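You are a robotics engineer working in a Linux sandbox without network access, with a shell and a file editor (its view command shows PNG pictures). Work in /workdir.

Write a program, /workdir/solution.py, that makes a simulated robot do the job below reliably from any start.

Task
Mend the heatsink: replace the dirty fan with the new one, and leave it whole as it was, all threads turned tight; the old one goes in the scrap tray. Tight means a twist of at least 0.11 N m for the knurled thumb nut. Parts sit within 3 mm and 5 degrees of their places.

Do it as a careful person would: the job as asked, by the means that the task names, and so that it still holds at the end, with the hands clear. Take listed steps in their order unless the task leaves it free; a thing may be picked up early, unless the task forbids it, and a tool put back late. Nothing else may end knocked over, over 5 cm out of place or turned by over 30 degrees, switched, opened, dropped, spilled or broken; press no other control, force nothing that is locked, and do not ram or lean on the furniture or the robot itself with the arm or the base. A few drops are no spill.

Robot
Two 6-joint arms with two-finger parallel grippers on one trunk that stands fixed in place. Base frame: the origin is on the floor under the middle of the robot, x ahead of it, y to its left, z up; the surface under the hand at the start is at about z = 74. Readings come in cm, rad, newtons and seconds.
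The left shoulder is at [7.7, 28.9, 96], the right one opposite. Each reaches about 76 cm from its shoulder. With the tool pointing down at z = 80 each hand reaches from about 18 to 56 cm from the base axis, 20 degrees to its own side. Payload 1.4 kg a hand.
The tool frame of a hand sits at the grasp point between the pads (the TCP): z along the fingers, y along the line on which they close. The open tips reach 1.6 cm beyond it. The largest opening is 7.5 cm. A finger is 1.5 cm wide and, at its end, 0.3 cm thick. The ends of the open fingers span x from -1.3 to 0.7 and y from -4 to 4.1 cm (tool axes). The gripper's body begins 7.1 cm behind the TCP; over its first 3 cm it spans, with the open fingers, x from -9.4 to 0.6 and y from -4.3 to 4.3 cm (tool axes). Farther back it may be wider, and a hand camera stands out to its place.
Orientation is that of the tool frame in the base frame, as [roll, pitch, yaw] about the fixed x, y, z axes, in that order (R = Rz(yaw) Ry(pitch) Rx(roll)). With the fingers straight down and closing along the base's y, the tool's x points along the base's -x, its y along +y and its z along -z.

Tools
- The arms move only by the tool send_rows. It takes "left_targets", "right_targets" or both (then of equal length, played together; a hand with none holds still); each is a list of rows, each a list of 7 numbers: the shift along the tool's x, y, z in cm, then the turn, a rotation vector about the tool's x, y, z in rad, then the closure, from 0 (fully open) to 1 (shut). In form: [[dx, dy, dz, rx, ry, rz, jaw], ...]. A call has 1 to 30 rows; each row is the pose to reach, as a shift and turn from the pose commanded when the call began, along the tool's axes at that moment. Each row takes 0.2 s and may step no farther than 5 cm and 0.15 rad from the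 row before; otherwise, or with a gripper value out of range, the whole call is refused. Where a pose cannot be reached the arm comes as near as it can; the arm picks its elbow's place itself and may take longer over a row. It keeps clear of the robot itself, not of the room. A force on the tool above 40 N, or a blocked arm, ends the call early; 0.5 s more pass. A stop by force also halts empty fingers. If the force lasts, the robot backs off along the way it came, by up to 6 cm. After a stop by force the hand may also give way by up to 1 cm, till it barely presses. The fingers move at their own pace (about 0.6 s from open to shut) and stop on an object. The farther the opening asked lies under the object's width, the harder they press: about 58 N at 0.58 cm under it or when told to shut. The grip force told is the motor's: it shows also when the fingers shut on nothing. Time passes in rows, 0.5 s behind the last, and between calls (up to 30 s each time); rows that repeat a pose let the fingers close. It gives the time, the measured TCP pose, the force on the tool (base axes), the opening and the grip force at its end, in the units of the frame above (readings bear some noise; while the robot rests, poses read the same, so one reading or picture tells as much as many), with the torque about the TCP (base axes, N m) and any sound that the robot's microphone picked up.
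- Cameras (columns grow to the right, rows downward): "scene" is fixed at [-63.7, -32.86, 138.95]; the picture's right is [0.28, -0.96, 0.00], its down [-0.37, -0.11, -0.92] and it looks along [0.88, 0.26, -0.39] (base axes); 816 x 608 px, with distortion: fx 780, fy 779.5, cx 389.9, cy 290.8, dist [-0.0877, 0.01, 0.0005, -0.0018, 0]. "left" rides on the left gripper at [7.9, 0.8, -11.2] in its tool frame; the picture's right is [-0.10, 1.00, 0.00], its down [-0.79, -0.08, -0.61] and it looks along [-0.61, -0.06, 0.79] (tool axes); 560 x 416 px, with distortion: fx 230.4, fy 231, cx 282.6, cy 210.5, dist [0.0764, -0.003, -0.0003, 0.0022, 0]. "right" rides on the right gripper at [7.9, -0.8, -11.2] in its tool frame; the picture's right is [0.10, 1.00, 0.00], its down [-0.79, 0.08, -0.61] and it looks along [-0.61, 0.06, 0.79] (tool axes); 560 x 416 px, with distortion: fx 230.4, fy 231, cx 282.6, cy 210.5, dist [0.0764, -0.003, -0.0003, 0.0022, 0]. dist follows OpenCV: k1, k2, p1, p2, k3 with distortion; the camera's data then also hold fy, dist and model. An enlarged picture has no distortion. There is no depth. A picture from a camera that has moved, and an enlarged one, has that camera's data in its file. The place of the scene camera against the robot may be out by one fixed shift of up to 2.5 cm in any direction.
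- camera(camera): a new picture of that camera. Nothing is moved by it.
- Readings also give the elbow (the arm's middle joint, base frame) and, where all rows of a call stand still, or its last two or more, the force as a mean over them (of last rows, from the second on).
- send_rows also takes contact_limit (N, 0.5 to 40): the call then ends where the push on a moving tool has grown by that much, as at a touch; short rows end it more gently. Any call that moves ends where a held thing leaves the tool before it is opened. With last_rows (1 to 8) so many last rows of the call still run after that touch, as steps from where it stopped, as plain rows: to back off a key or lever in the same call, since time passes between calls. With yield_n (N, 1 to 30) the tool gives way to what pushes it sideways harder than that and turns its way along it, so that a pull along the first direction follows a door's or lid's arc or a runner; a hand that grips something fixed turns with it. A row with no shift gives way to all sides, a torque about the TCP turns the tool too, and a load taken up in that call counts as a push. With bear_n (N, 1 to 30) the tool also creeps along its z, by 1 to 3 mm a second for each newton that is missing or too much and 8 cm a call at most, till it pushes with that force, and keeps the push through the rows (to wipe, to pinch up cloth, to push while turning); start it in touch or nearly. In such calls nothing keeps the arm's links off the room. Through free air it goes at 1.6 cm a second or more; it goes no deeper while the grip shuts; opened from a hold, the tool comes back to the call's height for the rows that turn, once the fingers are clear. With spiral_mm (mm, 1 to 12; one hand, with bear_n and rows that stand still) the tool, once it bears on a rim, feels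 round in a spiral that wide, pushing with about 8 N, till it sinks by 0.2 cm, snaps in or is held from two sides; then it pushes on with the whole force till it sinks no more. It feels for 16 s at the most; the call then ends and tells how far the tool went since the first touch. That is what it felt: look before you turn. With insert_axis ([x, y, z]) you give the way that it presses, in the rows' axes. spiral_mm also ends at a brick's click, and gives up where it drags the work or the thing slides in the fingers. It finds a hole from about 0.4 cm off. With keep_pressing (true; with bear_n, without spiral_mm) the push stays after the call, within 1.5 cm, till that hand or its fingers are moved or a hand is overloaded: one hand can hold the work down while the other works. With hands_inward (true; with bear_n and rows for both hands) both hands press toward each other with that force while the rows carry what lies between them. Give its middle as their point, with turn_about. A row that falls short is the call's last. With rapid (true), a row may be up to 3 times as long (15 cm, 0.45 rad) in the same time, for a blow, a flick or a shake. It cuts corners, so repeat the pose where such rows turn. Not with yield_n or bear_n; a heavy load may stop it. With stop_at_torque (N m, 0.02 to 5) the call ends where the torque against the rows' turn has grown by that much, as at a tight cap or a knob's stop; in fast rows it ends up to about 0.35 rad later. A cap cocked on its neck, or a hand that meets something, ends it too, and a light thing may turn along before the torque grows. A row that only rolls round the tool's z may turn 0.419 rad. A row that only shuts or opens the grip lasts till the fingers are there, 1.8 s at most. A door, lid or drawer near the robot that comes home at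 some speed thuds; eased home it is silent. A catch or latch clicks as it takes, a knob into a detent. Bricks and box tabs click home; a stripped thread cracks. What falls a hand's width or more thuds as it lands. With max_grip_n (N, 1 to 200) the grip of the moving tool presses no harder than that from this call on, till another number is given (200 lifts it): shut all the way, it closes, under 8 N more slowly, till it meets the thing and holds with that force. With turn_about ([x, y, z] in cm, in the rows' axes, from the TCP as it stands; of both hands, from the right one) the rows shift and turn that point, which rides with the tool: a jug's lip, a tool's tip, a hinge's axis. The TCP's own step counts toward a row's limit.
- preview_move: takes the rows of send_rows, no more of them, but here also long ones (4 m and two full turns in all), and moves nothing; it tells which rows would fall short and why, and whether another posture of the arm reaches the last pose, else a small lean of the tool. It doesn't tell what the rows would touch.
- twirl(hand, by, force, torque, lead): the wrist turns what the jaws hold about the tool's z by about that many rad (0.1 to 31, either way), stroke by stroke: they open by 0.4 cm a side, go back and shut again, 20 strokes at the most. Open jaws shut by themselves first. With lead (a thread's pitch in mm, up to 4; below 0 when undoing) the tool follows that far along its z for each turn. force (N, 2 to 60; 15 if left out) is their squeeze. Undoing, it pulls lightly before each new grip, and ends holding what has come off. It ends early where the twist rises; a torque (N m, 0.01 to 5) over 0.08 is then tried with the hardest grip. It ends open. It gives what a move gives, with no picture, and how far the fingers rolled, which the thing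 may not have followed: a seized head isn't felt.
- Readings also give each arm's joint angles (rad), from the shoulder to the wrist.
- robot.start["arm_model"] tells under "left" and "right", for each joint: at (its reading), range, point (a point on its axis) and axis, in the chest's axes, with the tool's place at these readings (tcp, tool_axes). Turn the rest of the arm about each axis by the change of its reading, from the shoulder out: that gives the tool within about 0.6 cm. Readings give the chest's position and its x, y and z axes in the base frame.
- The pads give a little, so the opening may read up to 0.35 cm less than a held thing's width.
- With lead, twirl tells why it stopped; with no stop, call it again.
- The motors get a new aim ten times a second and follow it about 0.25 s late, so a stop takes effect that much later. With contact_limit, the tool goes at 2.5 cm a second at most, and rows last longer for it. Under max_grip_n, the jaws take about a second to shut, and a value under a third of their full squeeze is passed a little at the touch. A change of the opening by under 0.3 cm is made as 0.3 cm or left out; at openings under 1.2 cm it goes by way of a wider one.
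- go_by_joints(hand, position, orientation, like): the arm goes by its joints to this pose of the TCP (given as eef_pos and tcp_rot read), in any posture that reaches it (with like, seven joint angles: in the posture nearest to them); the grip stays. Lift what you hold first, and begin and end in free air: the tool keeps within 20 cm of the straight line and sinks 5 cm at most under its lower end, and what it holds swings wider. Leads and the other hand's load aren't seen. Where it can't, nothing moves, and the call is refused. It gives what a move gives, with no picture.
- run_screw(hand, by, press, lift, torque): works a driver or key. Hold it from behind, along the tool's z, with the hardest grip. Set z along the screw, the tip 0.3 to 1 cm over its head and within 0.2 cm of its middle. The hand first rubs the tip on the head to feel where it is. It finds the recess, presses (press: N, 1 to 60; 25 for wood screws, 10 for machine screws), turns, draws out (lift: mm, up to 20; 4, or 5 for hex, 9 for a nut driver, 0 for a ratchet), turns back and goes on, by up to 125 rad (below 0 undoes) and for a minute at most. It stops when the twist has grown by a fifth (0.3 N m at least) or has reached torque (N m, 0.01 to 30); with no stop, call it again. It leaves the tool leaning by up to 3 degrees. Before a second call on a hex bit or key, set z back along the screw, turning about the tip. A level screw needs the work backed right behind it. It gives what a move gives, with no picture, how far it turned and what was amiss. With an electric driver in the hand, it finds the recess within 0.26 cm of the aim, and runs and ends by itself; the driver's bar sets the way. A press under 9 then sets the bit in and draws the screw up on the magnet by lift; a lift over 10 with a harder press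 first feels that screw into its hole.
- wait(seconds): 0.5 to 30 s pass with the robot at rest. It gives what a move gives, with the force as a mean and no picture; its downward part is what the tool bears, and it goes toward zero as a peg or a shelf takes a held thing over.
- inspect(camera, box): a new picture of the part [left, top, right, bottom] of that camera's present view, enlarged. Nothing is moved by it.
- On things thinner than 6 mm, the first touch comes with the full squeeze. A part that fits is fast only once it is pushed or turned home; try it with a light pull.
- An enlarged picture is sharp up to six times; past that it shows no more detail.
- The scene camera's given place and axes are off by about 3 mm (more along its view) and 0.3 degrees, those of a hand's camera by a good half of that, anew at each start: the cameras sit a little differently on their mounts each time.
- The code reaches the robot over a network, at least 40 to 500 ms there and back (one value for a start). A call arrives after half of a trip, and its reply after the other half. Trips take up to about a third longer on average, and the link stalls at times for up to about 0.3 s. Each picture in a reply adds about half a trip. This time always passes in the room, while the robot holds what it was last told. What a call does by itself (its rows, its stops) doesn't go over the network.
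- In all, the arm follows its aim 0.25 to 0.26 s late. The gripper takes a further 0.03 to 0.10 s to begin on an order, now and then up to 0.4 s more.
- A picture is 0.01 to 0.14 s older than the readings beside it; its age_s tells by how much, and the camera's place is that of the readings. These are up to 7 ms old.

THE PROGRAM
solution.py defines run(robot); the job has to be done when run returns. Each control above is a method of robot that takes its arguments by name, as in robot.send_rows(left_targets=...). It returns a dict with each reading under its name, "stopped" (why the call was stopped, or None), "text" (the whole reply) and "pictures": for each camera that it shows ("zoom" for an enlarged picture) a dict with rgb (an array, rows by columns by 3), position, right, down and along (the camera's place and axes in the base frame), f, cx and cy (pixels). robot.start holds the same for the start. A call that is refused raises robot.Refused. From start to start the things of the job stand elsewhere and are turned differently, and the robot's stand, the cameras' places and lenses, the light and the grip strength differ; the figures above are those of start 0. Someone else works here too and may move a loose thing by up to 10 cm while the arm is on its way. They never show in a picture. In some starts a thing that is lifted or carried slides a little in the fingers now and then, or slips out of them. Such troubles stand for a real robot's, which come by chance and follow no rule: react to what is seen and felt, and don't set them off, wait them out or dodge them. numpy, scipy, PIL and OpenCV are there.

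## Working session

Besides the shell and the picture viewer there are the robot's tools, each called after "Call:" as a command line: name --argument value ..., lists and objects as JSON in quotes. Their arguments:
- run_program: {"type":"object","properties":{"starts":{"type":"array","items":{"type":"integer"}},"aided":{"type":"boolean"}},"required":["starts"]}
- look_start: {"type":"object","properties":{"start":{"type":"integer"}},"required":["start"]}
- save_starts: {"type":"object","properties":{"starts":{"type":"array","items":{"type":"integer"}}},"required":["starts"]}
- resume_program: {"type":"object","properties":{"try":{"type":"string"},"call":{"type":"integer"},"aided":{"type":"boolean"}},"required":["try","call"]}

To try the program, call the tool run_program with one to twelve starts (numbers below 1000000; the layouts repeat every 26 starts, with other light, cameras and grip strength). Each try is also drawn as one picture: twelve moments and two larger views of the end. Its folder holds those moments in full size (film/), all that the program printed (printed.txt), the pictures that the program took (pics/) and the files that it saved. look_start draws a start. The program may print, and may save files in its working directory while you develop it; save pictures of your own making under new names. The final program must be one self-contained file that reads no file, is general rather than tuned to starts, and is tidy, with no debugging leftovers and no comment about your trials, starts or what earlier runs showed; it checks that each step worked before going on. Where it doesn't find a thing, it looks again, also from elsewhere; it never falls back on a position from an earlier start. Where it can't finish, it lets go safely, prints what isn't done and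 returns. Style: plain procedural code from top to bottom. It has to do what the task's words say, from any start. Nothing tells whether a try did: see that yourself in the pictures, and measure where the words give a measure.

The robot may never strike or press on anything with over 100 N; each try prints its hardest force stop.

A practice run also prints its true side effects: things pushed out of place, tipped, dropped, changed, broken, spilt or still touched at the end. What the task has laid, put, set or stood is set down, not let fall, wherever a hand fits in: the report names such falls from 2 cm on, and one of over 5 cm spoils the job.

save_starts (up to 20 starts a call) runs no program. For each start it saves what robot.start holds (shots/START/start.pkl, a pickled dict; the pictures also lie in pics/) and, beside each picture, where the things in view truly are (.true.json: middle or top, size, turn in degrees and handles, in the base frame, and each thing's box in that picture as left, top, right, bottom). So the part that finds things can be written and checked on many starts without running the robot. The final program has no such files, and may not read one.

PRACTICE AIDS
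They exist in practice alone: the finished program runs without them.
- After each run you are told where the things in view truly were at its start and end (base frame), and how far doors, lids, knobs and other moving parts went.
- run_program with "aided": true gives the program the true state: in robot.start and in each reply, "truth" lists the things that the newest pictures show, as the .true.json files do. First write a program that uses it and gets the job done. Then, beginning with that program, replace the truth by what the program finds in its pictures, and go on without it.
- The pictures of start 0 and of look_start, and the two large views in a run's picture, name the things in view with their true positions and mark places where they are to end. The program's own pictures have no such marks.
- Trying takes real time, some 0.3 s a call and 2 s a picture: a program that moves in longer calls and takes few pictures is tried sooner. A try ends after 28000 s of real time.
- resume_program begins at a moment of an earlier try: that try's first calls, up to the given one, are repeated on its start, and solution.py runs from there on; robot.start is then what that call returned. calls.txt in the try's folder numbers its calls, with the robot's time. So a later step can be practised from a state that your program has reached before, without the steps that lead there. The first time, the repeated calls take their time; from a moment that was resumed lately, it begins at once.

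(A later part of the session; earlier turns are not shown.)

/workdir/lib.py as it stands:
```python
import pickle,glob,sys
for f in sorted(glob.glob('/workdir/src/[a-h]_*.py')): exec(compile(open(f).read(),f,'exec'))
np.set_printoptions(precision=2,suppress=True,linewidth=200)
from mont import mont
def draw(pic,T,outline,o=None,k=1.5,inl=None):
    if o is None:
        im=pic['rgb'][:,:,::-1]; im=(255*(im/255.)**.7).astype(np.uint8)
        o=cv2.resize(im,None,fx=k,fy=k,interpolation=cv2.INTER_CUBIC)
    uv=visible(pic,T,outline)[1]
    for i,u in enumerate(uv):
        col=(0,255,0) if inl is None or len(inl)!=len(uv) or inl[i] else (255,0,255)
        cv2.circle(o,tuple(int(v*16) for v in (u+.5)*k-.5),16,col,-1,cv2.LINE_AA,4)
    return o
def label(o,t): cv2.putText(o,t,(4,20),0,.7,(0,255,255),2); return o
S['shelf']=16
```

```bash
cd /workdir; cat src/e_look*; cat src/c_vision*
```

```text
# ---------------------------------------------------------------- looking

ENOUGH = {'sink': 0.8, 'rest': 0.75, 'tray': 0.7, 'new fan': 0.6, 'dirty fan': 0.6, 'filter': 0.55,
          'guard': 0.58, 'nut': 0.45}
NUT_SLACK = (0.5, 0.5, 0.1, 0.005, 0.005, 0.15)
# The left hand's x, y, turn and tilt for looks over the table; the right hand mirrors them.
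SURVEY_VIEWS = (((34, 10, -20, 20), (32, 13, -40, 0), (32, 13, 40, 0)),
                ((30, 13, 0, 0), (28, 25, 0, 0), (36, 2, 0, 8), (42, 20, 0, 25)),
                ((26, 2, -80, 0), (26, 2, 80, 0), (44, 0, -30, 20)))
FINGER_SOLIDS = ([(-4.1, 0, -2.65), (-1.75, -0.12, 0.1), (-0.45, -0.14, 1.4), (0.85, -0.1, 1.55),
                  (0.85, 0.25, 1.55), (0.85, 0.75, -1.4), (-4.1, 0.9, -2.65)],
                 [(0.85, 0.75, -1.4), (0.85, 2.1, -4.7), (0.85, 0, -1.4), (-4.1, 0, -2.65), (-6.3, 0, -4.7),
                  (-9.4, 0, -7.1), (-9.4, 3, -7.1), (0.85, 2.6, -7.1)])


def develop(arm, picture, bare=False):
    """The picture with the camera's true pose and, unless bare, the hand and its load masked."""
    tool = where(arm)
    picture = dict(picture, camera=tool @ arm['mount'] @ inv(arm['given']) @ inv(arm['read']) @ camera_pose(picture))
    solids = [app(tool, (np.array(P) + [0, arm['opening'] / 2, 0]) * [1, s, 1]) for P in FINGER_SOLIDS for s in (-1, 1)]
    solids.append(app(tool, corners(5.3, 9, -5.5, -13) + [-5.3, 0, 0]))
    if arm['load']:
        solids.append(solid(arm['load'], tool @ arm['held'], 0.25))
    return cover(picture, [] if bare else solids)


def snap(arm, points=None):
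    """A picture of the hand's camera, enlarged round the points if any are given.
    An arm that is nearly stretched needs time to stop swinging."""
    if arm['joints'][2] < 0.75:
        call('wait', seconds=0.8)
    if points is None:
        return call('camera', camera=arm['name'])['pictures'][arm['name']]
    uv = project(dict(arm['lens'], camera=where(arm) @ arm['mount']), points)
    size = np.array(arm['lens']['rgb'].shape[1::-1])
    low = np.clip(uv.min(0), 0, size - 40)
    box = np.r_[low, np.clip(uv.max(0), low + 40, size)].astype(int).tolist()
    return call('inspect', camera=arm['name'], box=box)['pictures']['zoom']


def calibrate_mount(arm):
    """Finds how the camera sits on the hand from the outline of the fingers."""
    tool = where(arm)
    picture = develop(arm, snap(arm, app(tool, corners(3, arm['opening'] / 2 + 2, 2, -4))), bare=True)
    seen, share, _ = fit(picture, tool, lambda _: finger_outline(arm['opening']),
                         (0.4, 0.4, 0.4, 0.006, 0.006, 0.006), (12, 9, 6, 4, 3, 2, 1.5))
    if share > 0.6:
        arm['mount'] = inv(seen) @ tool @ arm['mount']
    return share > 0.75


def stack_outline(eye):
    """The plate, with few points on its shadowy near edges, and whatever is uppermost on the studs."""
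    plate = sink_outline(eye)
    layers = ('guard', 'filter', 'dirty fan', 'new fan')
    top = next((name for name in layers if name in S['things'] and seated(name)), None)
    if top:
        upper = OUTLINE[top](eye - [0, 0, SEAT[top]])
        upper[:, 2] += SEAT[top]
    else:
        upper = np.vstack([line((x, y, 6.3), (x, y, 9.6), (1, 0, 0), 0, 30, 0.2) for x, y in STUDS.values()])
    return np.vstack([plate[plate[:, 2] > 0.5], plate[plate[:, 2] < 0.5][::5], upper])


def sink_in(arm, raw, radius=0):
    """The heatsink's pose and the fit's information in a picture, or None.
    If it is not where it should be, it is sought within the radius at several heights."""
    picture, sink, spread = develop(arm, raw), place_of('sink'), np.array([1, 1, 1, 0.03, 0.03, 0.05])
    for height in (None, 0, 1.5, -1.5, 3, -3) if radius else (None,):
        rough, share, _ = (fit(picture, sink, sink_outline, spread) if height is None
                           else detect(picture, 'sink', turned(up(sink, height), 'sink', 18), radius, 2 * spread))
        plain = share >= ENOUGH['sink']
        level = fit(picture, pose(rz(yaw_of(rough)), rough[:3, 3]), sink_outline, spread * [1, 1, 1, 0.01, 0.01, 1])[0]
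        fits = [fit(picture, start, stack_outline, 0.4 * spread, (12, 10, 8, 6, 4, 3, 2, 1.5)[first:])
                for start in ((level, rough) if plain else (sink, level, rough)) for first in (0, 4)]
        seen, whole, information = max(fits, key=lambda result: result[1])
        DBG['sink'], DBG['stack'] = share, whole
        if whole > (0.6 if not plain else 0.3 if height is None else 0.45):
            return seen, information
    return None


def snap_sink(arm):
    sink = place_of('sink')
    return snap(arm, np.vstack([solid('sink', sink, 1.0), app(sink, corners(3.3, 3.3, 11.8))]))


def see_sink(arm):
    """Brings the arm's errors and the heatsink's place up to date. The hand must not touch anything."""
    before, raw = place_of('sink'), snap_sink(arm)
    sight = sink_in(arm, raw, 4)
    if sight is None or norm(diff(sight[0], before)[:3]) > 0.8:
        DBG['again'](sight and diff(sight[0], before))
        call('wait', seconds=1.0)
        raw = snap_sink(arm)
        sight = sink_in(arm, raw, 4)
    if sight is None:
        S['things']['sink']['sure'] = False
        raise RuntimeError('the heatsink is not where it was')
    learn(arm, *sight)
    if arm['trained'] and norm(diff(place_of('sink'), before) * [1, 1, 0, 0, 0, 5]) > 0.6:
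        raise RuntimeError('the heatsink has moved')
    return raw


def remember(name, T, mounted=False):
    S['things'][name] = dict(pose=inv(place_of('sink')) @ T if mounted else T, mounted=mounted, sure=True)


def sight_of(arm, name, expected, spread, radius, raw=None, bare=False):
    """The thing's pose near the expected one, or None."""
    kind = kind_of(name)
    picture = develop(arm, raw or snap(arm, solid(name, expected, 1.0 + 0.4 * radius)), bare)
    if kind == 'nut':
        picture = shrunk(picture, min(1, 22 * norm(picture['camera'][:3, 3] - expected[:3, 3]) / picture['f']))
        spread = spread if lies(expected) else (*spread[:5], 0.001)
    if kind in ('rest', 'tray'):
        picture = cover(picture, [solid(other, place_of(other), 0.3)
                                  for other in ('guard', 'filter', 'dirty fan', 'sink') if other in S['things']])
    seen, share, _ = fit(picture, expected, OUTLINE[kind], spread)
    if share < ENOUGH[kind] + 0.15:
        seen, share, _ = max((seen, share, None), detect(picture, kind, turned(expected, kind, 12), radius, spread),
                             key=lambda result: result[1])
    S.update(picture=picture, share=share)
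    DBG['sight'] = (picture, seen, share)
    faint = (behind_shelf(picture['camera'][:3, 3], solid(name, expected, 1.0)).any()
             or kind == 'nut' and lean_of(expected) > 135)
    return seen if share >= ENOUGH[kind] * (0.75 if faint else 1) and has_tint(picture, seen, kind) else None


def hub_label(T, radius):
    """The writing on the hub of the fan at T, from the last picture, in the fan's own axes."""
    steps = np.arange(-radius, radius, 0.025)
    grid = np.stack(np.meshgrid(steps, steps, [2.44]), -1)[:, :, 0]
    grey = sample(S['picture']['rgb'].astype(np.float32).mean(2), project(S['picture'], app(T, grid)))
    inside = np.hypot(grid[..., 0], grid[..., 1]) < 0.95
    return inside * (cv2.GaussianBlur(grey, (0, 0), 1) - cv2.GaussianBlur(grey, (0, 0), 3))


def locate(arm, name):
    """Looks at a thing from close by and notes its pose; raises RuntimeError if it has left its place.
    One that the shelf hides from here is taken to lie where it was last seen."""
    thing, expected = S['things'][name], place_of(name)
    slack = {'nut': NUT_SLACK, 'rest': (0.5, 0.5, 0.2, 0.002, 0.002, 0.03),
             'tray': (0.5, 0.5, 0.2, 0.002, 0.002, 0.03)}.get(kind_of(name), (0.5, 0.5, 0.4, 0.03, 0.03, 0.1))
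    seen = sight_of(arm, name, expected, slack, 2.5)
    if seen is None:
        thing['sure'] = False
        if behind_shelf(S['picture']['camera'][:3, 3], expected[None, :3, 3]).all():
            return expected
        arm['barred'] += [] if thing['mounted'] else [arm['command']]
        raise RuntimeError('the %s is not where it was' % name)
    if name == 'dirty fan' and thing['mounted']:
        S['label'] = hub_label(seen, 0.9)
    remember(name, seen, thing['mounted'])
    return seen


def check_hold(arm, raw=None):
    """Measures how the load lies in the fingers now, if it stands out from its background."""
    name, tool = arm['load'], where(arm)
    if not holds(arm, name):
        raise RuntimeError('the %s has left the fingers' % name)
    slack = (0.3, 0.3, 0.1, 0.01, 0.01, 0.001) if kind_of(name) == 'nut' else (0.3, 0.3, 0.3, 0.1, 0.1, 0.1)
    raw, best = raw or snap(arm, solid(name, tool @ arm['held'], 1.4)), (0, arm['held'])
    for pitch in (0,) if kind_of(name) == 'nut' else (0, -10, 10, -20, 20, -30, 30):
        expected = tool @ pose(rotv([0, rad(pitch), 0])) @ arm['held']
        seen = sight_of(arm, name, expected, slack, 1.5 if pitch else 1.0, raw, bare=True)
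        if seen is not None and S['share'] > best[0] + 0.05:
            best = S['share'], inv(tool) @ seen
        if best[0] > ENOUGH[kind_of(name)] + 0.08:
            break
    arm['held'] = best[1]


def use(arm):
    """Learns an arm's errors round the heatsink before it first works."""
    if arm['trained']:
        return
    misses = 0
    for turn, distance, tilt in ((0, 14, 0), (-65, 12, 0), (65, 12, 0), (0, 12, 24)):
        point = app(place_of('sink'), (0, 0, 3))
        views = [pinch(point, bearing(arm, point) + k * turn, t) @ pose(p=(0, 0, -distance))
                 for k in (1, 0.5) for t in range(tilt, 41, 8)]
        view = next((T for T in views if effort(arm, T, 7.5) < 3), None)
        if view is not None:
            travel(arm, view, 7.5)
            sight = sink_in(arm, snap_sink(arm), 6)
            if sight:
                learn(arm, *sight)
            else:
                misses += 1
    if misses > 1:
        S['things']['sink']['sure'] = False
        raise RuntimeError('the heatsink is not where it was')
    arm['trained'] = True


def pick_out(arm, raw, names):
    """Notes those of the big things that show in a wide picture."""
    for name in names:
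        picture = develop(arm, raw)
        if name != 'sink':
            sink = place_of('sink')
            picture = cover(picture, [solid('sink', sink, 0.3), app(sink, corners(3.5, 3.5, 11.3))])
        spread = (2.0 if name == 'sink' else 0.6) * np.array([1, 1, 1, 0.03, 0.03, 0.2])
        guesses = [turned(pose(p=MAP_MIDDLE + (0, 0, z)), name) for z in ((-2, 2) if name == 'sink' else (0,))]
        seen, share, _ = max((detect(picture, name, group, MAP_RADIUS, spread) for group in guesses),
                             key=lambda result: result[1])
        if share > ENOUGH[name] + 0.1 and part_in_view(picture, seen, name) > (0.75 if name == 'sink' else 0.6):
            remember(name, pose(rz(yaw_of(seen)), (*seen[:2, 3], TABLE)))


def chart_table(arm, raw):
    """Adds to the map of bare table what this picture shows of it: smooth, bright and joined to the heatsink."""
    image, in_view = from_above(develop(arm, raw), MAP_MIDDLE, MAP_RADIUS, MAP_CELL)
    level = np.log(image + 25)
    slope = np.hypot(cv2.Sobel(level, cv2.CV_32F, 1, 0), cv2.Sobel(level, cv2.CV_32F, 0, 1)).max(2) / 8
    local = abs(app(inv(place_of('sink')), MAP_PLACES))
    ring = in_view & (abs(np.maximum(local[..., 0] - 8, local[..., 1] - 6.5) - 2) < 1)
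    if ring.any():
        bright = image.mean(2) > 0.6 * np.percentile(image.mean(2)[ring], 75)
        patches = cv2.connectedComponents(np.uint8(in_view & bright & (slope < 0.035)), connectivity=4)[1]
        S['bare'] |= np.isin(patches, patches[ring & (patches > 0)])


def uncovered(names, margin):
    """The cells of the map that lie farther than margin from these things."""
    return np.all([(abs(app(inv(place_of(name)), MAP_PLACES))[..., :2] > np.add(SIZE[kind_of(name)][:2], margin)).any(2)
                   for name in names], 0)


def chart_clutter():
    """Takes whatever stands beyond the bare table, and is not known, to rise steeply from its foot."""
    bare = cv2.morphologyEx(np.uint8(S['bare']), cv2.MORPH_OPEN, np.ones((7, 7))) > 0
    strange = np.maximum.accumulate(bare) & ~bare & uncovered(('sink', 'rest', 'tray', 'new fan'), 3)
    S['clutter'] = 3 * MAP_CELL * cv2.distanceTransform(np.uint8(strange), cv2.DIST_L2, 5)


def survey(names):
    """Looks over the table with both hands, from as many places as it takes to find the things."""
    for views in SURVEY_VIEWS:
        for side, arm in ((1, S['left']), (-1, S['right'])):
            for x, y, yaw, tilt in views:
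                missing = [name for name in names if not S['things'].get(name, {}).get('sure')]
                if not missing and arm['looks'] > 2:
                    break
                travel(arm, pinch(np.array([x, side * y, TABLE + 23]), side * yaw, tilt), None if arm['load'] else 7.5)
                arm['looks'] += 1
                if not arm['gauged'] and not arm['trained']:
                    arm['gauged'] = calibrate_mount(arm)
                raw = snap(arm)
                if 'sink' in missing:
                    pick_out(arm, raw, ['sink'])
                    S['doubt'][-3:, -3:] += 9 * np.eye(3)
                sight = S['things'].get('sink', {}).get('sure') and sink_in(arm, raw, 8)
                if sight:
                    learn(arm, *sight, (0.1, 0.015))
                    chart_table(arm, raw)
                    pick_out(arm, raw, [name for name in missing if name != 'sink'])
    missing = [name for name in names if not S['things'].get(name, {}).get('sure')]
    if missing:
        raise RuntimeError('not found: ' + ', '.join(missing))


# ---------------------------------------------------------------- finding outlines in pictures
# A picture carries 'camera', the camera's pose in the base frame, and 'free', a mask of the pixels
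# that the robot's own hand does not cover.

def project(picture, points):
    X = app(inv(picture['camera']), points)
    z = np.maximum(X[..., 2], 0.5)
    x, y = X[..., 0] / z, X[..., 1] / z
    if 'dist' in picture:
        k1, k2, p1, p2, _ = picture['dist']
        r = np.minimum(x * x + y * y, 4)
        k = 1 + k1 * r + k2 * r * r
        x, y = x * k + 2 * p1 * x * y + p2 * (r + 2 * x * x), y * k + p1 * (r + 2 * y * y) + 2 * p2 * x * y
    return np.stack([picture['cx'] + picture['f'] * x, picture['cy'] + picture.get('fy', picture['f']) * y], -1) - 0.5


def sample(image, uv):
    uv = uv.astype(np.float32)
    return cv2.remap(image, uv[..., 0], uv[..., 1], cv2.INTER_LINEAR, borderMode=cv2.BORDER_CONSTANT)


def cover(picture, solids):
    """A copy of the picture in which the convex solids (lists of points) count as covered."""
    free = picture.get('free', np.ones(picture['rgb'].shape[:2], np.float32)).copy()
    free[:4], free[-4:], free[:, :4], free[:, -4:] = 0, 0, 0, 0
    for points in solids:
        uv = np.clip(project(picture, points), -1e4, 1e4).astype(np.int32)
        cv2.fillConvexPoly(free, cv2.convexHull(uv), 0)
    return dict(picture, free=free)


def shrunk(picture, k):
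    """An undistorted picture at k times its size."""
    M = np.float32([[k, 0, (k - 1) / 2], [0, k, (k - 1) / 2]])
    size = tuple(int(k * n) for n in picture['free'].shape[::-1])
    return dict(picture, rgb=cv2.warpAffine(cv2.GaussianBlur(picture['rgb'], (0, 0), 0.35 / k), M, size),
                free=cv2.warpAffine(picture['free'], M, size), **{key: k * picture[key] for key in ('f', 'cx', 'cy')})


def behind_shelf(eye, places):
    rays = (eye - places) / (eye[2] - places[:, 2:] + 1e-9)
    x, _, z = places.T
    return np.any([(z < level) & (level < eye[2]) & (x + rays[:, 0] * (level - z) < S['shelf'] + 0.6)
                   for level in (SHELF_UNDERSIDE, SHELF_TOP)], 0)


def shown(picture, places):
    free = sample(picture['free'], project(picture, places)[None])[0] > 0.99
    return free & ~behind_shelf(picture['camera'][:3, 3], places)


def visible(picture, T, outline):
    """The outline's points that show: base-frame places, pixels, pixel normals, kinds, and which they are."""
    E = outline(app(inv(T), picture['camera'][:3, 3]))
    places = app(T, E[:, :3])
    uv = project(picture, places)
    along, outward = (project(picture, app(T, E[:, :3] + 0.01 * E[:, k:k + 3])) - uv for k in (3, 6))
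    normals = unit(along)[:, ::-1] * [-1, 1]
    normals *= np.where((normals * outward).sum(1) < 0, -1, 1)[:, None]
    keep = shown(picture, places)
    return places[keep], uv[keep], normals[keep], E[keep, 9:], keep


def part_in_view(picture, T, kind):
    return visible(picture, T, OUTLINE[kind])[4].mean()


def nearest_edges(image, uv, normals, polarity, width, reach):
    """For each point, how many pixels along its normal the best edge lies, and whether there is one.
    A wire is a pair of opposite edges, width pixels to either side."""
    steps = np.arange(-reach - 1, reach + 1.01, 0.5)
    along = (normals[:, ::-1] * [-1, 1])[:, None]
    changes = []
    for side in (-1, 1):
        rays = uv[:, None] + normals[:, None] * (steps + side * width[:, None])[..., None]
        profile = sum(sample(image, rays + k * along) for k in (-2, -1, 0, 1, 2)) / 5
        changes.append(profile[:, 2:] - profile[:, :-2])
    pair = (changes[0] * changes[1]).mean(2) * np.where(width > 0, -1, 1)[:, None]
    slope = np.where(polarity[:, None] == 0, np.sqrt(np.maximum(pair, -0.3 * pair)),
                     changes[0].mean(2) * polarity[:, None])
    peaks = (slope[:, 1:-1] >= slope[:, :-2]) & (slope[:, 1:-1] > slope[:, 2:])
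    merit = np.where(peaks, slope[:, 1:-1], 0) * np.exp(-0.5 * (steps[2:-2] / (reach + 0.5)) ** 2)
    row, best = np.arange(len(uv)), merit.argmax(1) + 1
    a, b, c = slope[row, best - 1], slope[row, best], slope[row, best + 1]
    offset = steps[best + 1] + np.clip(0.25 * (a - c) / np.minimum(a - 2 * b + c, -1e-6), -0.5, 0.5)
    return offset, (merit.max(1) > 0) & (b > 1.2 + 0.015 * profile[row, best + 1].mean(1))


def fit(picture, T, outline, spread, reaches=(8, 6, 4, 3, 2, 2, 1.5)):
    """Draws pose T onto the picture's edges; spread is how far it may be off (cm and rad, base axes).
    Gives the pose, the share of outline points that lie on an edge, and the fit's information matrix."""
    image = cv2.GaussianBlur(picture['rgb'].astype(np.float32), (0, 0), 0.8)
    first, stiffness = T, np.diag(0.5 / np.array(spread) ** 2)
    for reach in reaches:
        places, uv, normals, kinds, _ = visible(picture, T, outline)
        if len(uv) < 30:
            return first, 0.0, np.zeros((6, 6))
        widths = kinds[:, 1] * picture['f'] / app(inv(picture['camera']), places)[:, 2]
        offset, found = nearest_edges(image, uv, normals, kinds[:, 0], widths, reach)
        pull = np.stack([((project(picture, places + 1e-4 * e) - uv) * normals).sum(1) * 1e4 for e in np.eye(3)], 1)
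        J = np.c_[pull, np.cross(places - T[:3, 3], pull)]
        step = np.zeros(6)
        for width in (0.5, 0.35, 0.25, 0.2):
            weight = found / (1 + ((offset - J @ step) / max(width * reach, 0.6)) ** 2) ** 2
            information = (J.T * weight) @ J
            step = np.linalg.solve(information + stiffness, (J.T * weight) @ offset + stiffness @ diff(first, T))
        T = shift(T, step)
    DBG.update(q=uv + normals * offset[:, None], n=normals, J=J, inl=found & (abs(offset - J @ step) < 0.8), uv=uv)
    return T, float((found & (abs(offset - J @ step) < 0.8)).mean()), information


def from_above(picture, centre, radius, cell):
    """The picture redrawn on the level square round centre (rows along x), and which cells it shows."""
    steps = np.arange(-round(radius / cell), round(radius / cell) + 1) * cell
    ground = centre + np.stack(np.meshgrid(steps, steps, [0], indexing='ij'), -1)[:, :, 0]
    uv = project(picture, ground)
    blur = 0.4 * cell * picture['f'] / norm(picture['camera'][:3, 3] - centre)
    image = cv2.GaussianBlur(picture['rgb'].astype(np.float32), (0, 0), max(blur, 0.5))
    ahead = app(inv(picture['camera']), ground)[..., 2] > 2
    return sample(image, uv), (sample(picture['free'], uv) > 0.99) & ahead


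def search(picture, guesses, outline, size, radius, count=4):
    """Slides each guessed pose up to radius over the level; gives the poses that meet most edges."""
    cell = max(size[:2]) / 22
    half = int((np.hypot(*size[:2]) + size[2] * 1.5) / cell)
    eye = picture['camera'][:3, 3]
    level = np.median(app(guesses[0], outline(app(inv(guesses[0]), eye))[:, :3])[:, 2])
    centre = np.r_[app(guesses[0], (0, 0, size[2] / 2))[:2], level]
    image, inside = from_above(picture, centre, radius + half * cell, cell)
    image = np.log(image + 25)
    gx, gy = (cv2.Sobel(image, cv2.CV_32F, 1 - k, k) / 8 for k in (1, 0))
    field = np.dstack([(gx * gx - gy * gy).mean(2), 2 * (gx * gy).mean(2)])
    field /= np.linalg.norm(field, axis=2, keepdims=True) + 0.02 ** 2
    field = cv2.GaussianBlur(field * cv2.erode(np.float32(inside), np.ones((3, 3)))[..., None], (0, 0), 1.0)
    found = []
    for T in guesses:
        E = outline(app(inv(T), eye))
        a, b = (app(T, E[:, :3] + 0.01 * k * E[:, 3:6]) - eye for k in (0, 1))
        a, b = ((eye + p * ((centre[2] - eye[2]) / p[:, 2:]) - centre)[:, :2] / cell for p in (a, b))
        angle = 2 * np.arctan2(*(b - a).T[::-1])
        template = np.zeros((2 * half + 1, 2 * half + 1, 2), np.float32)
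        np.add.at(template, tuple(np.clip(np.round(a).astype(int) + half, 0, 2 * half).T),
                  -np.c_[np.cos(angle), np.sin(angle)] / len(E))
        score = cv2.matchTemplate(field, template, cv2.TM_CCORR)
        i, j = np.nonzero(score >= cv2.dilate(score, np.ones((9, 9))))
        for k in np.argsort(-score[i, j])[:count]:
            step = (np.array([i[k], j[k]]) - (len(score) - 1) / 2) * cell
            found.append((score[i[k], j[k]], shift(T, np.r_[step, 0, 0, 0, 0])))
    found.sort(key=lambda item: -item[0])
    DBG['scores'] = [s for s, _ in found[:count]]
    return [T for _, T in found[:count]]


def has_tint(picture, T, kind):
    if kind not in TINT:
        return True
    a, b, z, low, high = TINT[kind]
    places = app(T, corners(a, b, z, z))
    colours = sample(cv2.blur(picture['rgb'], (3, 3)), project(picture, places)[None])[0][shown(picture, places)] + 3.0
    return len(colours) == 0 or low < np.median(colours[:, 2] / colours[:, 0]) < high


def detect(picture, kind, guesses, radius, spread, count=4):
    """The best fit of a thing within radius of the guessed poses: pose, share and information."""
    outline, best = OUTLINE[kind], (guesses[0], 0.0, None)
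    scale = picture['f'] * max(SIZE[kind][:2]) / norm(picture['camera'][:3, 3] - guesses[0][:3, 3])
    reaches = [max(r * np.clip(scale / 140, 0.5, 1.6), 2) for r in (10, 8, 6, 4, 3, 2, 1)] + [1.5]
    for T in search(picture, guesses, outline, SIZE[kind], radius, count):
        seen, share, information = fit(picture, T, outline, spread, reaches)
        if share > best[1] and part_in_view(picture, seen, kind) > 0.45 and has_tint(picture, seen, kind):
            best = seen, share, information
    return best


def turned(T, kind, span=None):
    """Pose T at turns about the vertical: all that look different, or those within span degrees."""
    leans = abs(T[2, 2]) < 0.95 and (span is None or lies(T))
    period, step = (360, 12) if leans else (TURNS[kind], 4 if kind == 'guard' else 6)
    angles = np.arange(0, period, step) if span is None else step * np.arange(-(span // step), span // step + 1)
    pivot = app(T, (0, 0, 1.5 if kind == 'nut' else SIZE[kind][2] / 2))
    return [pose(rz(a), pivot) @ pose(p=-pivot) @ T for a in angles if abs(a) < period]
DBG = {}
```

```bash
cd /workdir; cat src/f_parts*
```

```text
# ---------------------------------------------------------------- carrying parts

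STUDS = {'first nut': (2.5, 2.5), 'second nut': (-2.5, -2.5)}
STUD_TIP = 9.8
SEAT = {'dirty fan': 5.8, 'new fan': 5.8, 'filter': 8.3, 'guard': 9.0, 'nut': 9.15}
# How high above a part's foot the fingers end, how wide they open for it, what they read on it,
# and by how much they may miss that height.
GRASP = {'dirty fan': (0.9, 7.5, 5.96, 0.5), 'new fan': (0.9, 7.5, 5.96, 0.5), 'filter': (0.33, 7.5, 5.96, 0.22),
         'guard': (0.27, 7.5, 5.57, 0.35), 'nut': (1.05, 3.6, 1.66, 0.35)}
NUT_TILT = 13
MEETING, STAND_OFF = (37, 0, TABLE + 32), pose(p=(0, 0, -6))


def holder(name):
    return next((S[hand] for hand in HANDS if S[hand]['load'] == name), None)


def holds(arm, name):
    eyelets = 0.35 if name == 'guard' and not stands(place_of(name)) else 0
    return -0.25 < arm['opening'] - GRASP[kind_of(name)][2] < 0.25 + eyelets


def on_base(base, T):
    return T if base is None else place_of(base) @ T


def grasps_on_fallen_nut(resting):
    """The two slanted grasps with which a hand can tip the nut a quarter turn toward standing and,
    at a higher cost, those with which it can only carry it."""
    grips = ([(0, (0.65, 0, 0.45), 0, -37), (0, (0.25, 0, 0.3), 180, 51)] if lies(resting) else
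             [(0, (0.6, 0, 0.25), 0, -38), (0, (0.2, 0, 0.25), 180, 52)])
    grips += [(7 + abs(tilt) / 30, (0, 0, 0.3), side, tilt) for side in (0, 180) for tilt in (0, 22, -22)]
    return [(cost, inv(resting) @ pinch(np.array(point), side, tilt)) for cost, point, side, tilt in grips]


def grasps_on(name):
    """The tool's poses on a part, each with a cost. Close to the shelf, a fan may be taken off its middle.
    A guard that has tipped over is taken by two of its eyelets."""
    kind, T = kind_of(name), place_of(name)
    if stands(T):
        return [(abs(tilt - 10) / 15 + 3 * abs(x), pinch(rz(side) @ (x, 0, GRASP[kind][0]), side, tilt))
                for tilt in ((NUT_TILT, 0, 26, -20) if kind == 'nut' else (8, 0, 16, 24, 31, 37, -10, -22, -28, -34))
                for side in range(0, 360, 45 if kind == 'nut' else 90)
                for x in ((0, -2, 2, -2.8, 2.8) if 'fan' in kind and T[0, 3] < 24 else (0,))]
    if kind == 'nut':
        return grasps_on_fallen_nut(LYING if lies(T) else HEAD_DOWN)
    offsets, height = {'guard': ((-2.5, 2.5), 0.25), 'filter': ((0, -2, 2), 0.2)}.get(kind, ((0, -2, 2), 1.2))
    grips = ([(tipped(kind, 180), rz(side) @ (x, 0, height), side) for side in SQUARE for x in offsets]
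             + [(tipped(kind, 90, a), np.array([0, 0, 4.3]), side) for a in SQUARE
                for side in ((0, 180) if name == 'dirty fan' else (0,))])
    grasps = [(norm(point[:2]), inv(resting) @ pinch(point, side, tilt))
              for resting, point, side in grips for tilt in (8, 24, 38, -8, -24, -38)]
    return [(cost + 5 * (1 + (T @ grasp)[2, 2]), grasp) for cost, grasp in grasps]


def plan_for(name, base, goals):
    """The least cost, with its arm, its pose on the part and its goal. Goals are (extra cost, pose on base)."""
    kind, arm = kind_of(name), holder(name)
    width, off_studs = GRASP[kind][1], STUD_TIP + 1.2 - SEAT[kind]
    if arm:
        grasps = [(0, arm, inv(arm['held']))]
    else:
        part, mounted = place_of(name), S['things'][name]['mounted']
        skip, rise = (('sink',), off_studs) if mounted else ((name, ground(part[:3, 3], ('rest', 'tray'))[0]), 3.5)
        grasps = [(cost + 0.5 * (not S[hand]['trained']) + effort(S[hand], part @ grasp, width, skip, rise),
                   S[hand], grasp) for hand in HANDS for cost, grasp in grasps_on(name)]
    plan = (100,)
    for cost, arm, grasp in sorted(grasps, key=lambda item: item[0]):
        for extra, goal in goals:
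            if cost + extra < plan[0]:
                rise = off_studs if base == 'sink' else 3.0
                there = effort(arm, on_base(base, goal) @ grasp, width, (name, base), rise)
                plan = min(plan, (cost + extra + there, arm, grasp, goal), key=lambda item: item[0])
    DBG['plan'] = plan
    return plan


def choose(name, base, goals):
    plan = plan_for(name, base, goals)
    if plan[0] >= 100:
        S['things'][name]['sure'] = bool(holder(name))
        raise RuntimeError('no arm can take the %s there' % name)
    return plan[1:]


def fetch(name, base, goals):
    """Gets the part into a hand that can take it to one of the goals; gives the arm and the goal."""
    if holder(name):
        arm, _, goal = choose(name, base, goals)
        return arm, goal
    kind = kind_of(name)
    for _ in range(4):
        arm, grasp, goal = choose(name, base, goals)
        use(arm)
        planned, mounted = place_of(name), S['things'][name]['mounted']
        travel(arm, before_shelf(arm, over(planned @ grasp, 3.5)), GRASP[kind][1])
        if mounted:
            see_sink(arm)
        if norm(diff(locate(arm, name), planned) * [1, 1, 1, 6, 6, 6]) < 1.5:
            break
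    move(arm, before_shelf(arm, over(place_of(name) @ grasp, 0.6), False))
    if mounted:
        see_sink(arm)
    part = locate(arm, name)
    move(arm, part @ grasp, 0.2)
    settle(arm, part @ grasp, 0.06 if mounted else 0.1)
    send(arm, [up(arm['command'], diff(arm['read'], arm['command'])[2])])
    jaws(arm, 0, 25)
    DBG['grasp'](diff(where(arm), part @ grasp))
    if not holds(arm, name) or abs(diff(where(arm), part @ grasp)[2]) > GRASP[kind][3]:
        arm['barred'].append(arm['command'])
        S['things'][name]['sure'] &= bool(mounted or holds(arm, name))
        raise RuntimeError('the fingers did not close well on the %s' % name)
    arm.update(load=name, held=inv(where(arm)) @ part)
    arm['held'][1, 3] = 0
    move(arm, before_shelf(arm, up(part @ grasp, STUD_TIP + 1.2 - SEAT[kind] if mounted else 2.5)), 0.25)
    remember(name, where(arm) @ arm['held'])
    if mounted:
        see_sink(arm)
    return arm, goal


def let_go(arm, T, mounted=False):
    """Opens the fingers on the load, which rests at T, and lifts the hand clear."""
    name = arm['load']
    if not holds(arm, name):
        raise RuntimeError('the %s has left the fingers' % name)
    jaws(arm, GRASP[kind_of(name)][1])
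    arm['load'] = None
    remember(name, T, mounted)
    lift(arm)


def lay(name, base, goals):
    """Sets a part down at one of the goals and sees that it lies there."""
    just_seen = base is None or not S['things'][base]['sure']
    find(name)
    find(base)
    arm, goal = fetch(name, base, goals)
    travel(arm, up(on_base(base, goal) @ inv(arm['held']), 3.0))
    if not just_seen:
        planned = place_of(base)
        if norm(diff(locate(arm, base), planned)[:2]) > 1.5:
            raise RuntimeError('the %s has moved' % base)
    check_hold(arm)
    target = on_base(base, goal)
    press = 0.8 if 'nut' in name and stands(target) else 0.4
    move(arm, up(target @ inv(arm['held']), -press), 0.25)
    let_go(arm, target)
    seen = locate(arm, name)
    if norm(diff(seen, target)[:2]) > 2 or abs(lean_of(seen) - lean_of(target)) > 10:
        raise RuntimeError('the %s does not lie well' % name)


def load_on_sink(arm):
    """The pose of the load in the heatsink's frame, by sight alone: it holds while the load touches."""
    sight = sink_in(arm, snap_sink(arm))
    if kind_of(arm['load']) != 'nut':
        check_hold(arm)
    return inv(sight[0] if sight else place_of('sink')) @ where(arm) @ arm['held']


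def thread_on(arm, goal, depth, entered):
    """Lowers the load onto the studs' tips and rubs it toward its place until it goes on by entered cm."""
    def tool(height):
        return place_of('sink') @ up(goal, STUD_TIP + height - goal[2, 3]) @ inv(arm['held'])

    travel(arm, tool(1.2))
    for _ in range(5):
        see_sink(arm)
        check_hold(arm)
        move(arm, tool(0.3), 0.2)
        see_sink(arm)
        settle(arm, tool(0.25), 0.07)
        DBG['hover'] = diff(where(arm), tool(0.25))
        send(arm, [up(arm['command'], -0.25 - depth)], 0.15)
        for radius in (0.08, 0.12, 0.16, 0.2, None):
            part = load_on_sink(arm)
            DBG['peck'](part, goal)
            miss = diff(place_of('sink') @ goal, place_of('sink') @ part) * [1, 1, 0, 0, 0, 1]
            if part[2, 3] < STUD_TIP - entered and lean_of(part) < 3 and norm(miss[:2]) < 0.25:
                return
            if radius is None or norm(miss[:2]) > 0.4 or lean_of(part) > 3:
                break
            centre = shift(arm['command'], 0.8 * miss)
            send(arm, [shift(centre, np.r_[rz(a) @ (radius, 0, 0), 0, 0, 0]) for a in range(0, 420, 60)] + [centre])
        move(arm, tool(1.2), 0.3)
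    raise RuntimeError('the %s does not go onto the studs' % arm['load'])


def seated(name):
    T = S['things'][name]['pose']
    return (S['things'][name]['mounted'] and norm(T[:2, 3]) < 0.2 and abs(T[2, 3] - SEAT[name]) < 0.2
            and lean_of(T) < 3 and abs(wrap(yaw_of(T), 90)) < 3)


def read_hub(name):
    """Finds which way round a fan lies, by matching the writing on its hub with that of the old fan."""
    arm = look_at(place_of(name)[:3, 3], 9)
    if arm:
        seen = locate(arm, name)
        DBG['label']([cv2.matchTemplate(hub_label(seen @ spin(a), 1.05), S['label'], cv2.TM_CCOEFF_NORMED).max() for a in (0, 90, 180, 270)])
        likeness = [cv2.matchTemplate(hub_label(seen @ spin(a), 1.05), S['label'], cv2.TM_CCOEFF_NORMED).max()
                    for a in SQUARE]
        S['things'][name]['pose'] = S['things'][name]['pose'] @ spin(SQUARE[np.argmax(likeness)])


def needs_new_grip(name):
    return holder(name) and S['tries'] in (2, 5, 8)


def lay_ready(name):
    lay(name, None, [(cost + abs(yaw_of(inv(place_of('sink')) @ T)) / 15, T) for cost, T in free_places(name)])


def mount(name):
    """Puts a part onto the studs the way round that it belongs, by way of the table if the wrist
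    cannot turn it so far at once, and sees that it sits."""
    find('sink')
    find_upright(name)
    if not holder(name) and place_of(name)[0, 3] < S['shelf'] + 3:
        lay_ready(name)
    if name == 'new fan' and not holder(name):
        read_hub(name)
    goals = [(20 * (a != 0), pose(rz(a), (0, 0, SEAT[name]))) for a in SQUARE]
    if needs_new_grip(name) or plan_for(name, 'sink', goals)[0] >= 100:
        lay_ready(name)
    arm, goal = fetch(name, 'sink', goals)
    while abs(yaw_of(goal)) > 1 and S['detours'].count(name) < 2:
        S['detours'].append(name)
        lay_ready(name)
        arm, goal = fetch(name, 'sink', goals)
    thread_on(arm, goal, 0.7, 0.3)
    move(arm, place_of('sink') @ up(goal, -0.4) @ inv(arm['held']), 0.25)
    part = load_on_sink(arm)
    DBG['peck'](part, goal)
    if part[2, 3] > SEAT[name] + 0.3:
        raise RuntimeError('the %s sticks on the studs' % name)
    let_go(arm, place_of('sink') @ goal, mounted=True)
    see_sink(arm)
    locate(arm, name)
    if not seated(name):
        raise RuntimeError('the %s does not sit flat' % name)


def free_places(name, arm=None):
    """Goals on bare table, with room round them, well within reach of the arm that is to lay the part."""
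    bare = S['bare'] & (S['clutter'] == 0)
    for other, thing in S['things'].items():
        if other != name and not thing['mounted'] and not holder(other):
            bare &= uncovered([other], 1.4 if 'nut' in other else 0)
    room = cv2.distanceTransform(np.uint8(bare), cv2.DIST_L2, 5) * MAP_CELL - SIZE[kind_of(name)][0]
    x, y = MAP_PLACES[..., 0], MAP_PLACES[..., 1]
    arms = [arm or holder(name) or S[hand] for hand in HANDS]
    reach = np.min([np.hypot(x - a, y - b) for a, b, _ in (each['model']['point'][0] for each in arms)], 0)
    cost = (0.5 * np.maximum(0, 7 - room) + 2 * np.maximum(0, 3 - room) + 50 * (room < 1)
            + 0.1 * np.hypot(x - 36, y) + np.maximum(0, 27 - x) + 0.7 * np.maximum(0, reach - 44))
    places = []
    for _ in range(20):
        best = np.unravel_index(cost.argmin(), cost.shape)
        places.append((cost[best], MAP_PLACES[best]))
        cost[np.linalg.norm(MAP_PLACES - MAP_PLACES[best], axis=2) < 3.5] = 1000
    return [(extra - places[0][0], pose(rz(a), place)) for extra, place in places for a in range(0, 360, 45)]


def stand_nut(name):
    """Stands a nut on the table. One that has fallen over is tipped up by quarter turns, and is
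    first laid elsewhere or pointed another way if no hand can tip it where it is."""
    def next_grasp(T):
        best = 100
        for cost, grasp in grasps_on_fallen_nut(LYING):
            if cost < best:
                best = min(best, *(cost + effort(S[hand], T @ grasp, 3.6, (name,), 3.5) for hand in HANDS))
        return best

    def plan_from(T):
        remember(name, T)
        return plan_for(name, None, goals)[0]

    for _ in range(5):
        now, places = place_of(name), free_places(name)
        goals = places + [(cost + 10 + next_grasp(T @ LYING), T @ LYING) for cost, T in places[:80] if not stands(now)]
        if not stands(now) and not lies(now):
            goals += [(cost + 20, T @ HEAD_DOWN) for cost, T in places[:80] if norm(diff(T, now)[:2]) > 3]
            if not holder(name):
                remember(name, min((now @ spin(a) for a in range(0, 360, 30)), key=plan_from))
        lay(name, None, goals)
        if stands(place_of(name)):
            return
    raise RuntimeError('the %s cannot be stood up' % name)


def plan_pass(name, giver, taker):
    """A pose of the part in the air, and a grasp from its upper side with which the taker can lay it on the table."""
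    def meeting(arm, T):
        return effort(arm, T, 7.5) + effort(arm, T @ STAND_OFF, 7.5)

    def crowding(grasp):
        A, B, radii = app(inv(giver['held']), HAND_BALLS[:, None, :3]), app(grasp, HAND_BALLS[:, :3]), HAND_BALLS[:, 3]
        return 10 * max(0, 1.5 - (np.linalg.norm(A - B, axis=2) - radii - radii[:, None]).min())

    places, grasps = free_places(name, taker), []
    for tilt in (8, -10, 24, 35):
        low = pinch(np.array([0, 0, 0.2]), 0, tilt)
        laying = min(cost + effort(taker, T @ low, 7.5, (name,), 3) for cost, T in places)
        for x in (0,) if name == 'guard' else (0, -1.5, 1.5):
            grips = [pinch(rz(side) @ (x, 0, 0.7 if 'fan' in name else -0.4), side, tilt) for side in SQUARE]
            grasps += [(laying / 3 + 2 * abs(x) + crowding(grasp), grasp) for grasp in grips]
    toward = 90 if taker['name'] == 'left' else -90
    parts = [pose(rz(toward + turn) @ rotv([0, rad(lean), 0]) @ rz(a), MEETING)
             for turn in (0, -25, 25) for lean in (20, 45, 70, 90, 110, 135) for a in range(0, 360, 45)]
    offers, plan = [(meeting(giver, part @ inv(giver['held'])), part) for part in parts], (100,)
    for giving, part in sorted(offers, key=lambda item: item[0]):
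        for extra, grasp in grasps:
            if giving + extra < plan[0]:
                plan = min(plan, (giving + extra + meeting(taker, part @ grasp), part, grasp), key=lambda item: item[0])
    if plan[0] >= 100:
        raise RuntimeError('the %s cannot be passed on' % name)
    DBG['pass'](*plan, giver)
    return plan[1:]


def hand_over(name):
    """Turns a part over by passing it to the other hand."""
    giver = holder(name)
    taker = other_arm(giver)
    part, grasp = plan_pass(name, giver, taker)
    park(taker)
    jaws(taker, 7.5)
    park(giver)
    glide(giver, part @ inv(giver['held']))
    part = where(giver) @ giver['held']
    glide(taker, part @ grasp @ STAND_OFF)
    move(taker, part @ grasp)
    settle(taker, part @ grasp, 0.15)
    jaws(taker, 0, 25)
    passed = holds(taker, name)
    empty, full = (giver, taker) if passed else (taker, giver)
    jaws(empty, 7.5)
    empty['load'] = None
    full.update(load=name, held=inv(where(full)) @ part)
    move(empty, where(empty) @ STAND_OFF)
    park(empty)
    park(full)
    if not passed:
        raise RuntimeError('the other hand has missed the %s' % name)


def stand(name):
    """Sets a part down on the table the right way up."""
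    if kind_of(name) == 'nut':
        return stand_nut(name)
    if not holder(name):
        use(S['left'])
        use(S['right'])
        fetch(name, None, [(0, up(place_of(name), 8))])
    if holder(name)['held'][2, 2] > -0.7 and plan_for(name, None, free_places(name))[0] >= 30:
        hand_over(name)
    lay(name, None, [(cost, T if 'fan' in name else up(T, 0.6)) for cost, T in free_places(name)])


def find_upright(name):
    find(name)
    if not stands(place_of(name)):
        stand(name)


def set_aside(name, place):
    """Lays a part on the parts rest or, if it has fallen and cannot go there at once, on the table."""
    goals = [(0, pose(rz(a), place)) for a in SQUARE]
    find('sink')
    find(name)
    offset = app(inv(place_of('rest')), place_of(name)[:3, 3]) - place
    if not holder(name) and norm(offset) < 2 and lean_of(place_of(name)) < 10:
        return
    if stands(place_of(name)) and plan_for(name, 'rest', goals)[0] < 100:
        lay(name, 'rest', goals)
    else:
        stand(name)


def scrap(name):
    """Lays a fan in the scrap tray, flat if it can be done, unless it lies there by now."""
    find('sink')
    find(name)
    box = app(inv(place_of('tray')), solid(name, place_of(name)))
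    if not holder(name) and (abs(box[:, :2]) < np.add(SIZE['tray'][:2], 0.5)).all() and box[:, 2].min() < 1.6:
        return
    ways = [(0, np.eye(4)), (2, tipped(name, 180))] + [(20, tipped(name, 90, a)) for a in SQUARE]
    lay(name, 'tray', [(cost, pose(rz(a), (0, 0, 0.4)) @ T) for cost, T in ways for a in SQUARE])


def ground(place, bases=('sink', 'rest', 'tray')):
    """What a part lies on at this place, and how high above the table."""
    for base in bases:
        if (abs(app(inv(place_of(base)), place))[:2] < SIZE[base][:2]).all():
            return base, {'sink': 1.0, 'rest': 1.1, 'tray': 0.4}[base]
    return None, 0.0


def look_at(spot, distance, turn=0, lean=0):
    """Points a free hand at a spot so that the robot's shelf hides little of it; gives the arm, or None."""
    def cost(arm, extra, T):
        eye = (T @ arm['mount'])[:3, 3]
        hidden = behind_shelf(eye, spot + (0, 0, 2) - np.outer(range(6), (1, 0, 0))).sum()
        return extra + effort(arm, T, 7.5) + (not arm['trained']) + max(0, 24 - eye[0]) / 2 + 3 * hidden

    views = [(S[hand], abs(tilt - lean) / 10 + abs(a - turn) / 20 + 8 * (1 - k),
              pinch(spot, bearing(S[hand], spot) + a, tilt) @ pose(p=(0, 0, -k * distance)))
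             for hand in HANDS if not S[hand]['load'] for a in (0, -50, 50, -75, 75, -100, 100)
             for tilt in range(0, 51, 10) for k in ((1, 0.75) if distance > 15 else (1,))]
    arm, _, view = best = min(views, key=lambda item: cost(*item))
    if cost(*best) < 30:
        use(arm)
        travel(arm, view, 7.5)
        return arm


def search_round(arm, name, spot):
    """The pose of a part that rests within about 11 cm of the spot, or None. Likely places get a closer look."""
    def view(place, radius):
        known = [solid(other, place_of(other), 0.2) for other, thing in S['things'].items()
                 if kind_of(other) in GRASP and thing['sure'] and not holder(other)]
        cooler = [app(place_of('sink'), box) for box in (corners(4.2, 4, 6, 1), corners(6, 2.8, 4.5, 1))]
        raw = snap(arm, place + corners(radius, radius, 2 * SIZE[kind][0]))
        return cover(develop(arm, raw), known + cooler if spot[2] < TABLE + 3 else [])

    def telling(T):
        eye = app(inv(T), picture['camera'][:3, 3])
        return kind == 'nut' or abs(eye[2] - 1) > 0.3 * norm(eye)

    def guesses(place):
        groups = ([T for T in turned(pose(p=place) @ resting, kind) if telling(T)] for resting in restings(kind))
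        return [group for group in groups if group]

    kind, places = kind_of(name), []
    slack, count = (NUT_SLACK, 12) if kind == 'nut' else ((1, 1, 1, 0.2, 0.2, 0.2), 3)
    picture = view(spot, 9)
    hints = [fit(picture, T, OUTLINE[kind], slack) for group in guesses(spot)
             for T in search(picture, group, OUTLINE[kind], SIZE[kind], 12, count)]
    for hint, share, _ in sorted(hints, key=lambda result: -result[1]):
        place = np.r_[solid(name, hint).mean(0)[:2], max(spot[2] - 0.3, TABLE + ground(hint[:3, 3])[1])]
        if share < 0.3 or not telling(hint) or len(places) > 2 or any(norm(place - other) < 2 for other in places):
            continue
        places.append(place)
        close = view(place, SIZE[kind][0] + 2.5)
        seen, share, _ = max((detect(close, kind, group, 2.5, slack, count) for group in guesses(place) + [[hint]]),
                             key=lambda result: result[1] * telling(result[0]))
        DBG['hunt'](name, close, seen, share)
        if (share > (0.7 if kind == 'dirty fan' else 0.55) and telling(seen)
                and solid(name, seen)[:, 2].mean() > spot[2] - 1
                and part_in_view(close, seen, kind) > (0.7 if kind == 'nut' else 0.55)):
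            return seen
    return None


def search_stack(name):
    """The pose of a part on the studs or on top of them, or None, and whether it shows plainly."""
    kind, sink = kind_of(name), place_of('sink')
    seat = sink @ pose(rz(yaw_of(inv(sink) @ place_of(name))), (*STUDS.get(name, (0, 0)), SEAT[kind]))
    arm = look_at(seat[:3, 3] - [0, 0, 4], 9 if kind == 'nut' else 13)
    if not arm:
        return None, False
    see_sink(arm)
    seen = sight_of(arm, name, up(seat, 0.2), *((NUT_SLACK, 0.5) if kind == 'nut' else ((1, 1, 1, 0.2, 0.2, 0.2), 2.5)))
    if seen is not None and seen[2, 3] < seat[2, 3] - 0.35:
        seen = None
    plain = seen is not None and S['share'] > 0.6
    for height in () if plain or kind == 'nut' else (SEAT[kind] + 0.8, STUD_TIP):
        perched = search_round(arm, name, app(sink, (0, 0, height)))
        if perched is not None and solid(name, perched)[:, 2].mean() > seat[2, 3]:
            return perched, True
    return seen, plain


def hunt(name):
    """Looks for a part on the stack, if it was last near there, and then in widening rings on the table.
    A faint sight on the stack counts only if the table shows nothing."""
    last = place_of(name)[:3, 3]
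    local = app(inv(place_of('sink')), last)
    on_stack, plain = search_stack(name) if norm(local[:2]) < 8 and local[2] > 5 else (None, False)
    rings = ((0, 1, 0, 0), (0, 1, 100, 0), (0, 1, -100, 0), (0, 1, 50, 20), (0, 1, -50, 20),
             (10, 6, 0, 0), (10, 3, 100, 0), (10, 3, -100, 0), (21, 12, 0, 0))
    for radius, count, turn, lean in () if plain else rings:
        for k in range(count):
            spot = np.r_[last[:2], TABLE + 0.3] + rz(360 * k / count + turn) @ [radius, 0, 0]
            spot[0] = max(spot[0], S['shelf'] - 2)
            arm = look_at(spot, 16, turn, lean)
            seen = search_round(arm, name, spot) if arm else None
            if seen is not None:
                return remember(name, seen)
    if on_stack is None:
        raise RuntimeError('the %s is nowhere to be seen' % name)
    remember(name, on_stack, mounted=True)


def find(name):
    """Finds a thing again if it has left its place."""
    if name is None or holder(name) or S['things'][name]['sure']:
        return
    if kind_of(name) in GRASP:
        hunt(name)
    else:
        survey([name])
```

```bash
cd /workdir; cat sv.py; python3 sv.py 2 078_start377 360 378 413 499; ls runs | tail -15
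```

```text
# python3 sv.py RUN cols call[:k] ...   draws the logged sights
from lib import *
def load(run): return pickle.load(open(f'/workdir/runs/{run}/log.pkl','rb'))
def big(p): return dict(p,rgb=cv2.imdecode(p['jpg'],1),free=cv2.imdecode(p['free'],0).astype(np.float32))
if __name__=='__main__':
    ims=[]
    for a in sys.argv[2:]:
        if '_' in a: L=load(a)['log']; run=a; continue
        for s in L[int(a)-1].get('sights',[]):
            p=big(s['pic']); f=OUTLINE[kind_of(s['name'])] if 'E' not in s else (lambda eye:s['E'].astype(float)); fit(p,s['T'],f,[1e-4]*6,(1.5,))
            o=draw(p,s['T'],f,inl=DBG.get('inl'),k=1); o[p['free']<.5]//=2; ims.append(label(o,f"{run[:3]} {a} {s['name']} {s['share']:.2f}"))
    mont(ims,'m1.png',int(sys.argv[1]))
072_start379
072_start380
072_start381
073_start375
074_start375
075_start375
076_start377
077_start377
077_start380
078_start366
078_start372
078_start374
078_start375
078_start377
078_start378
```

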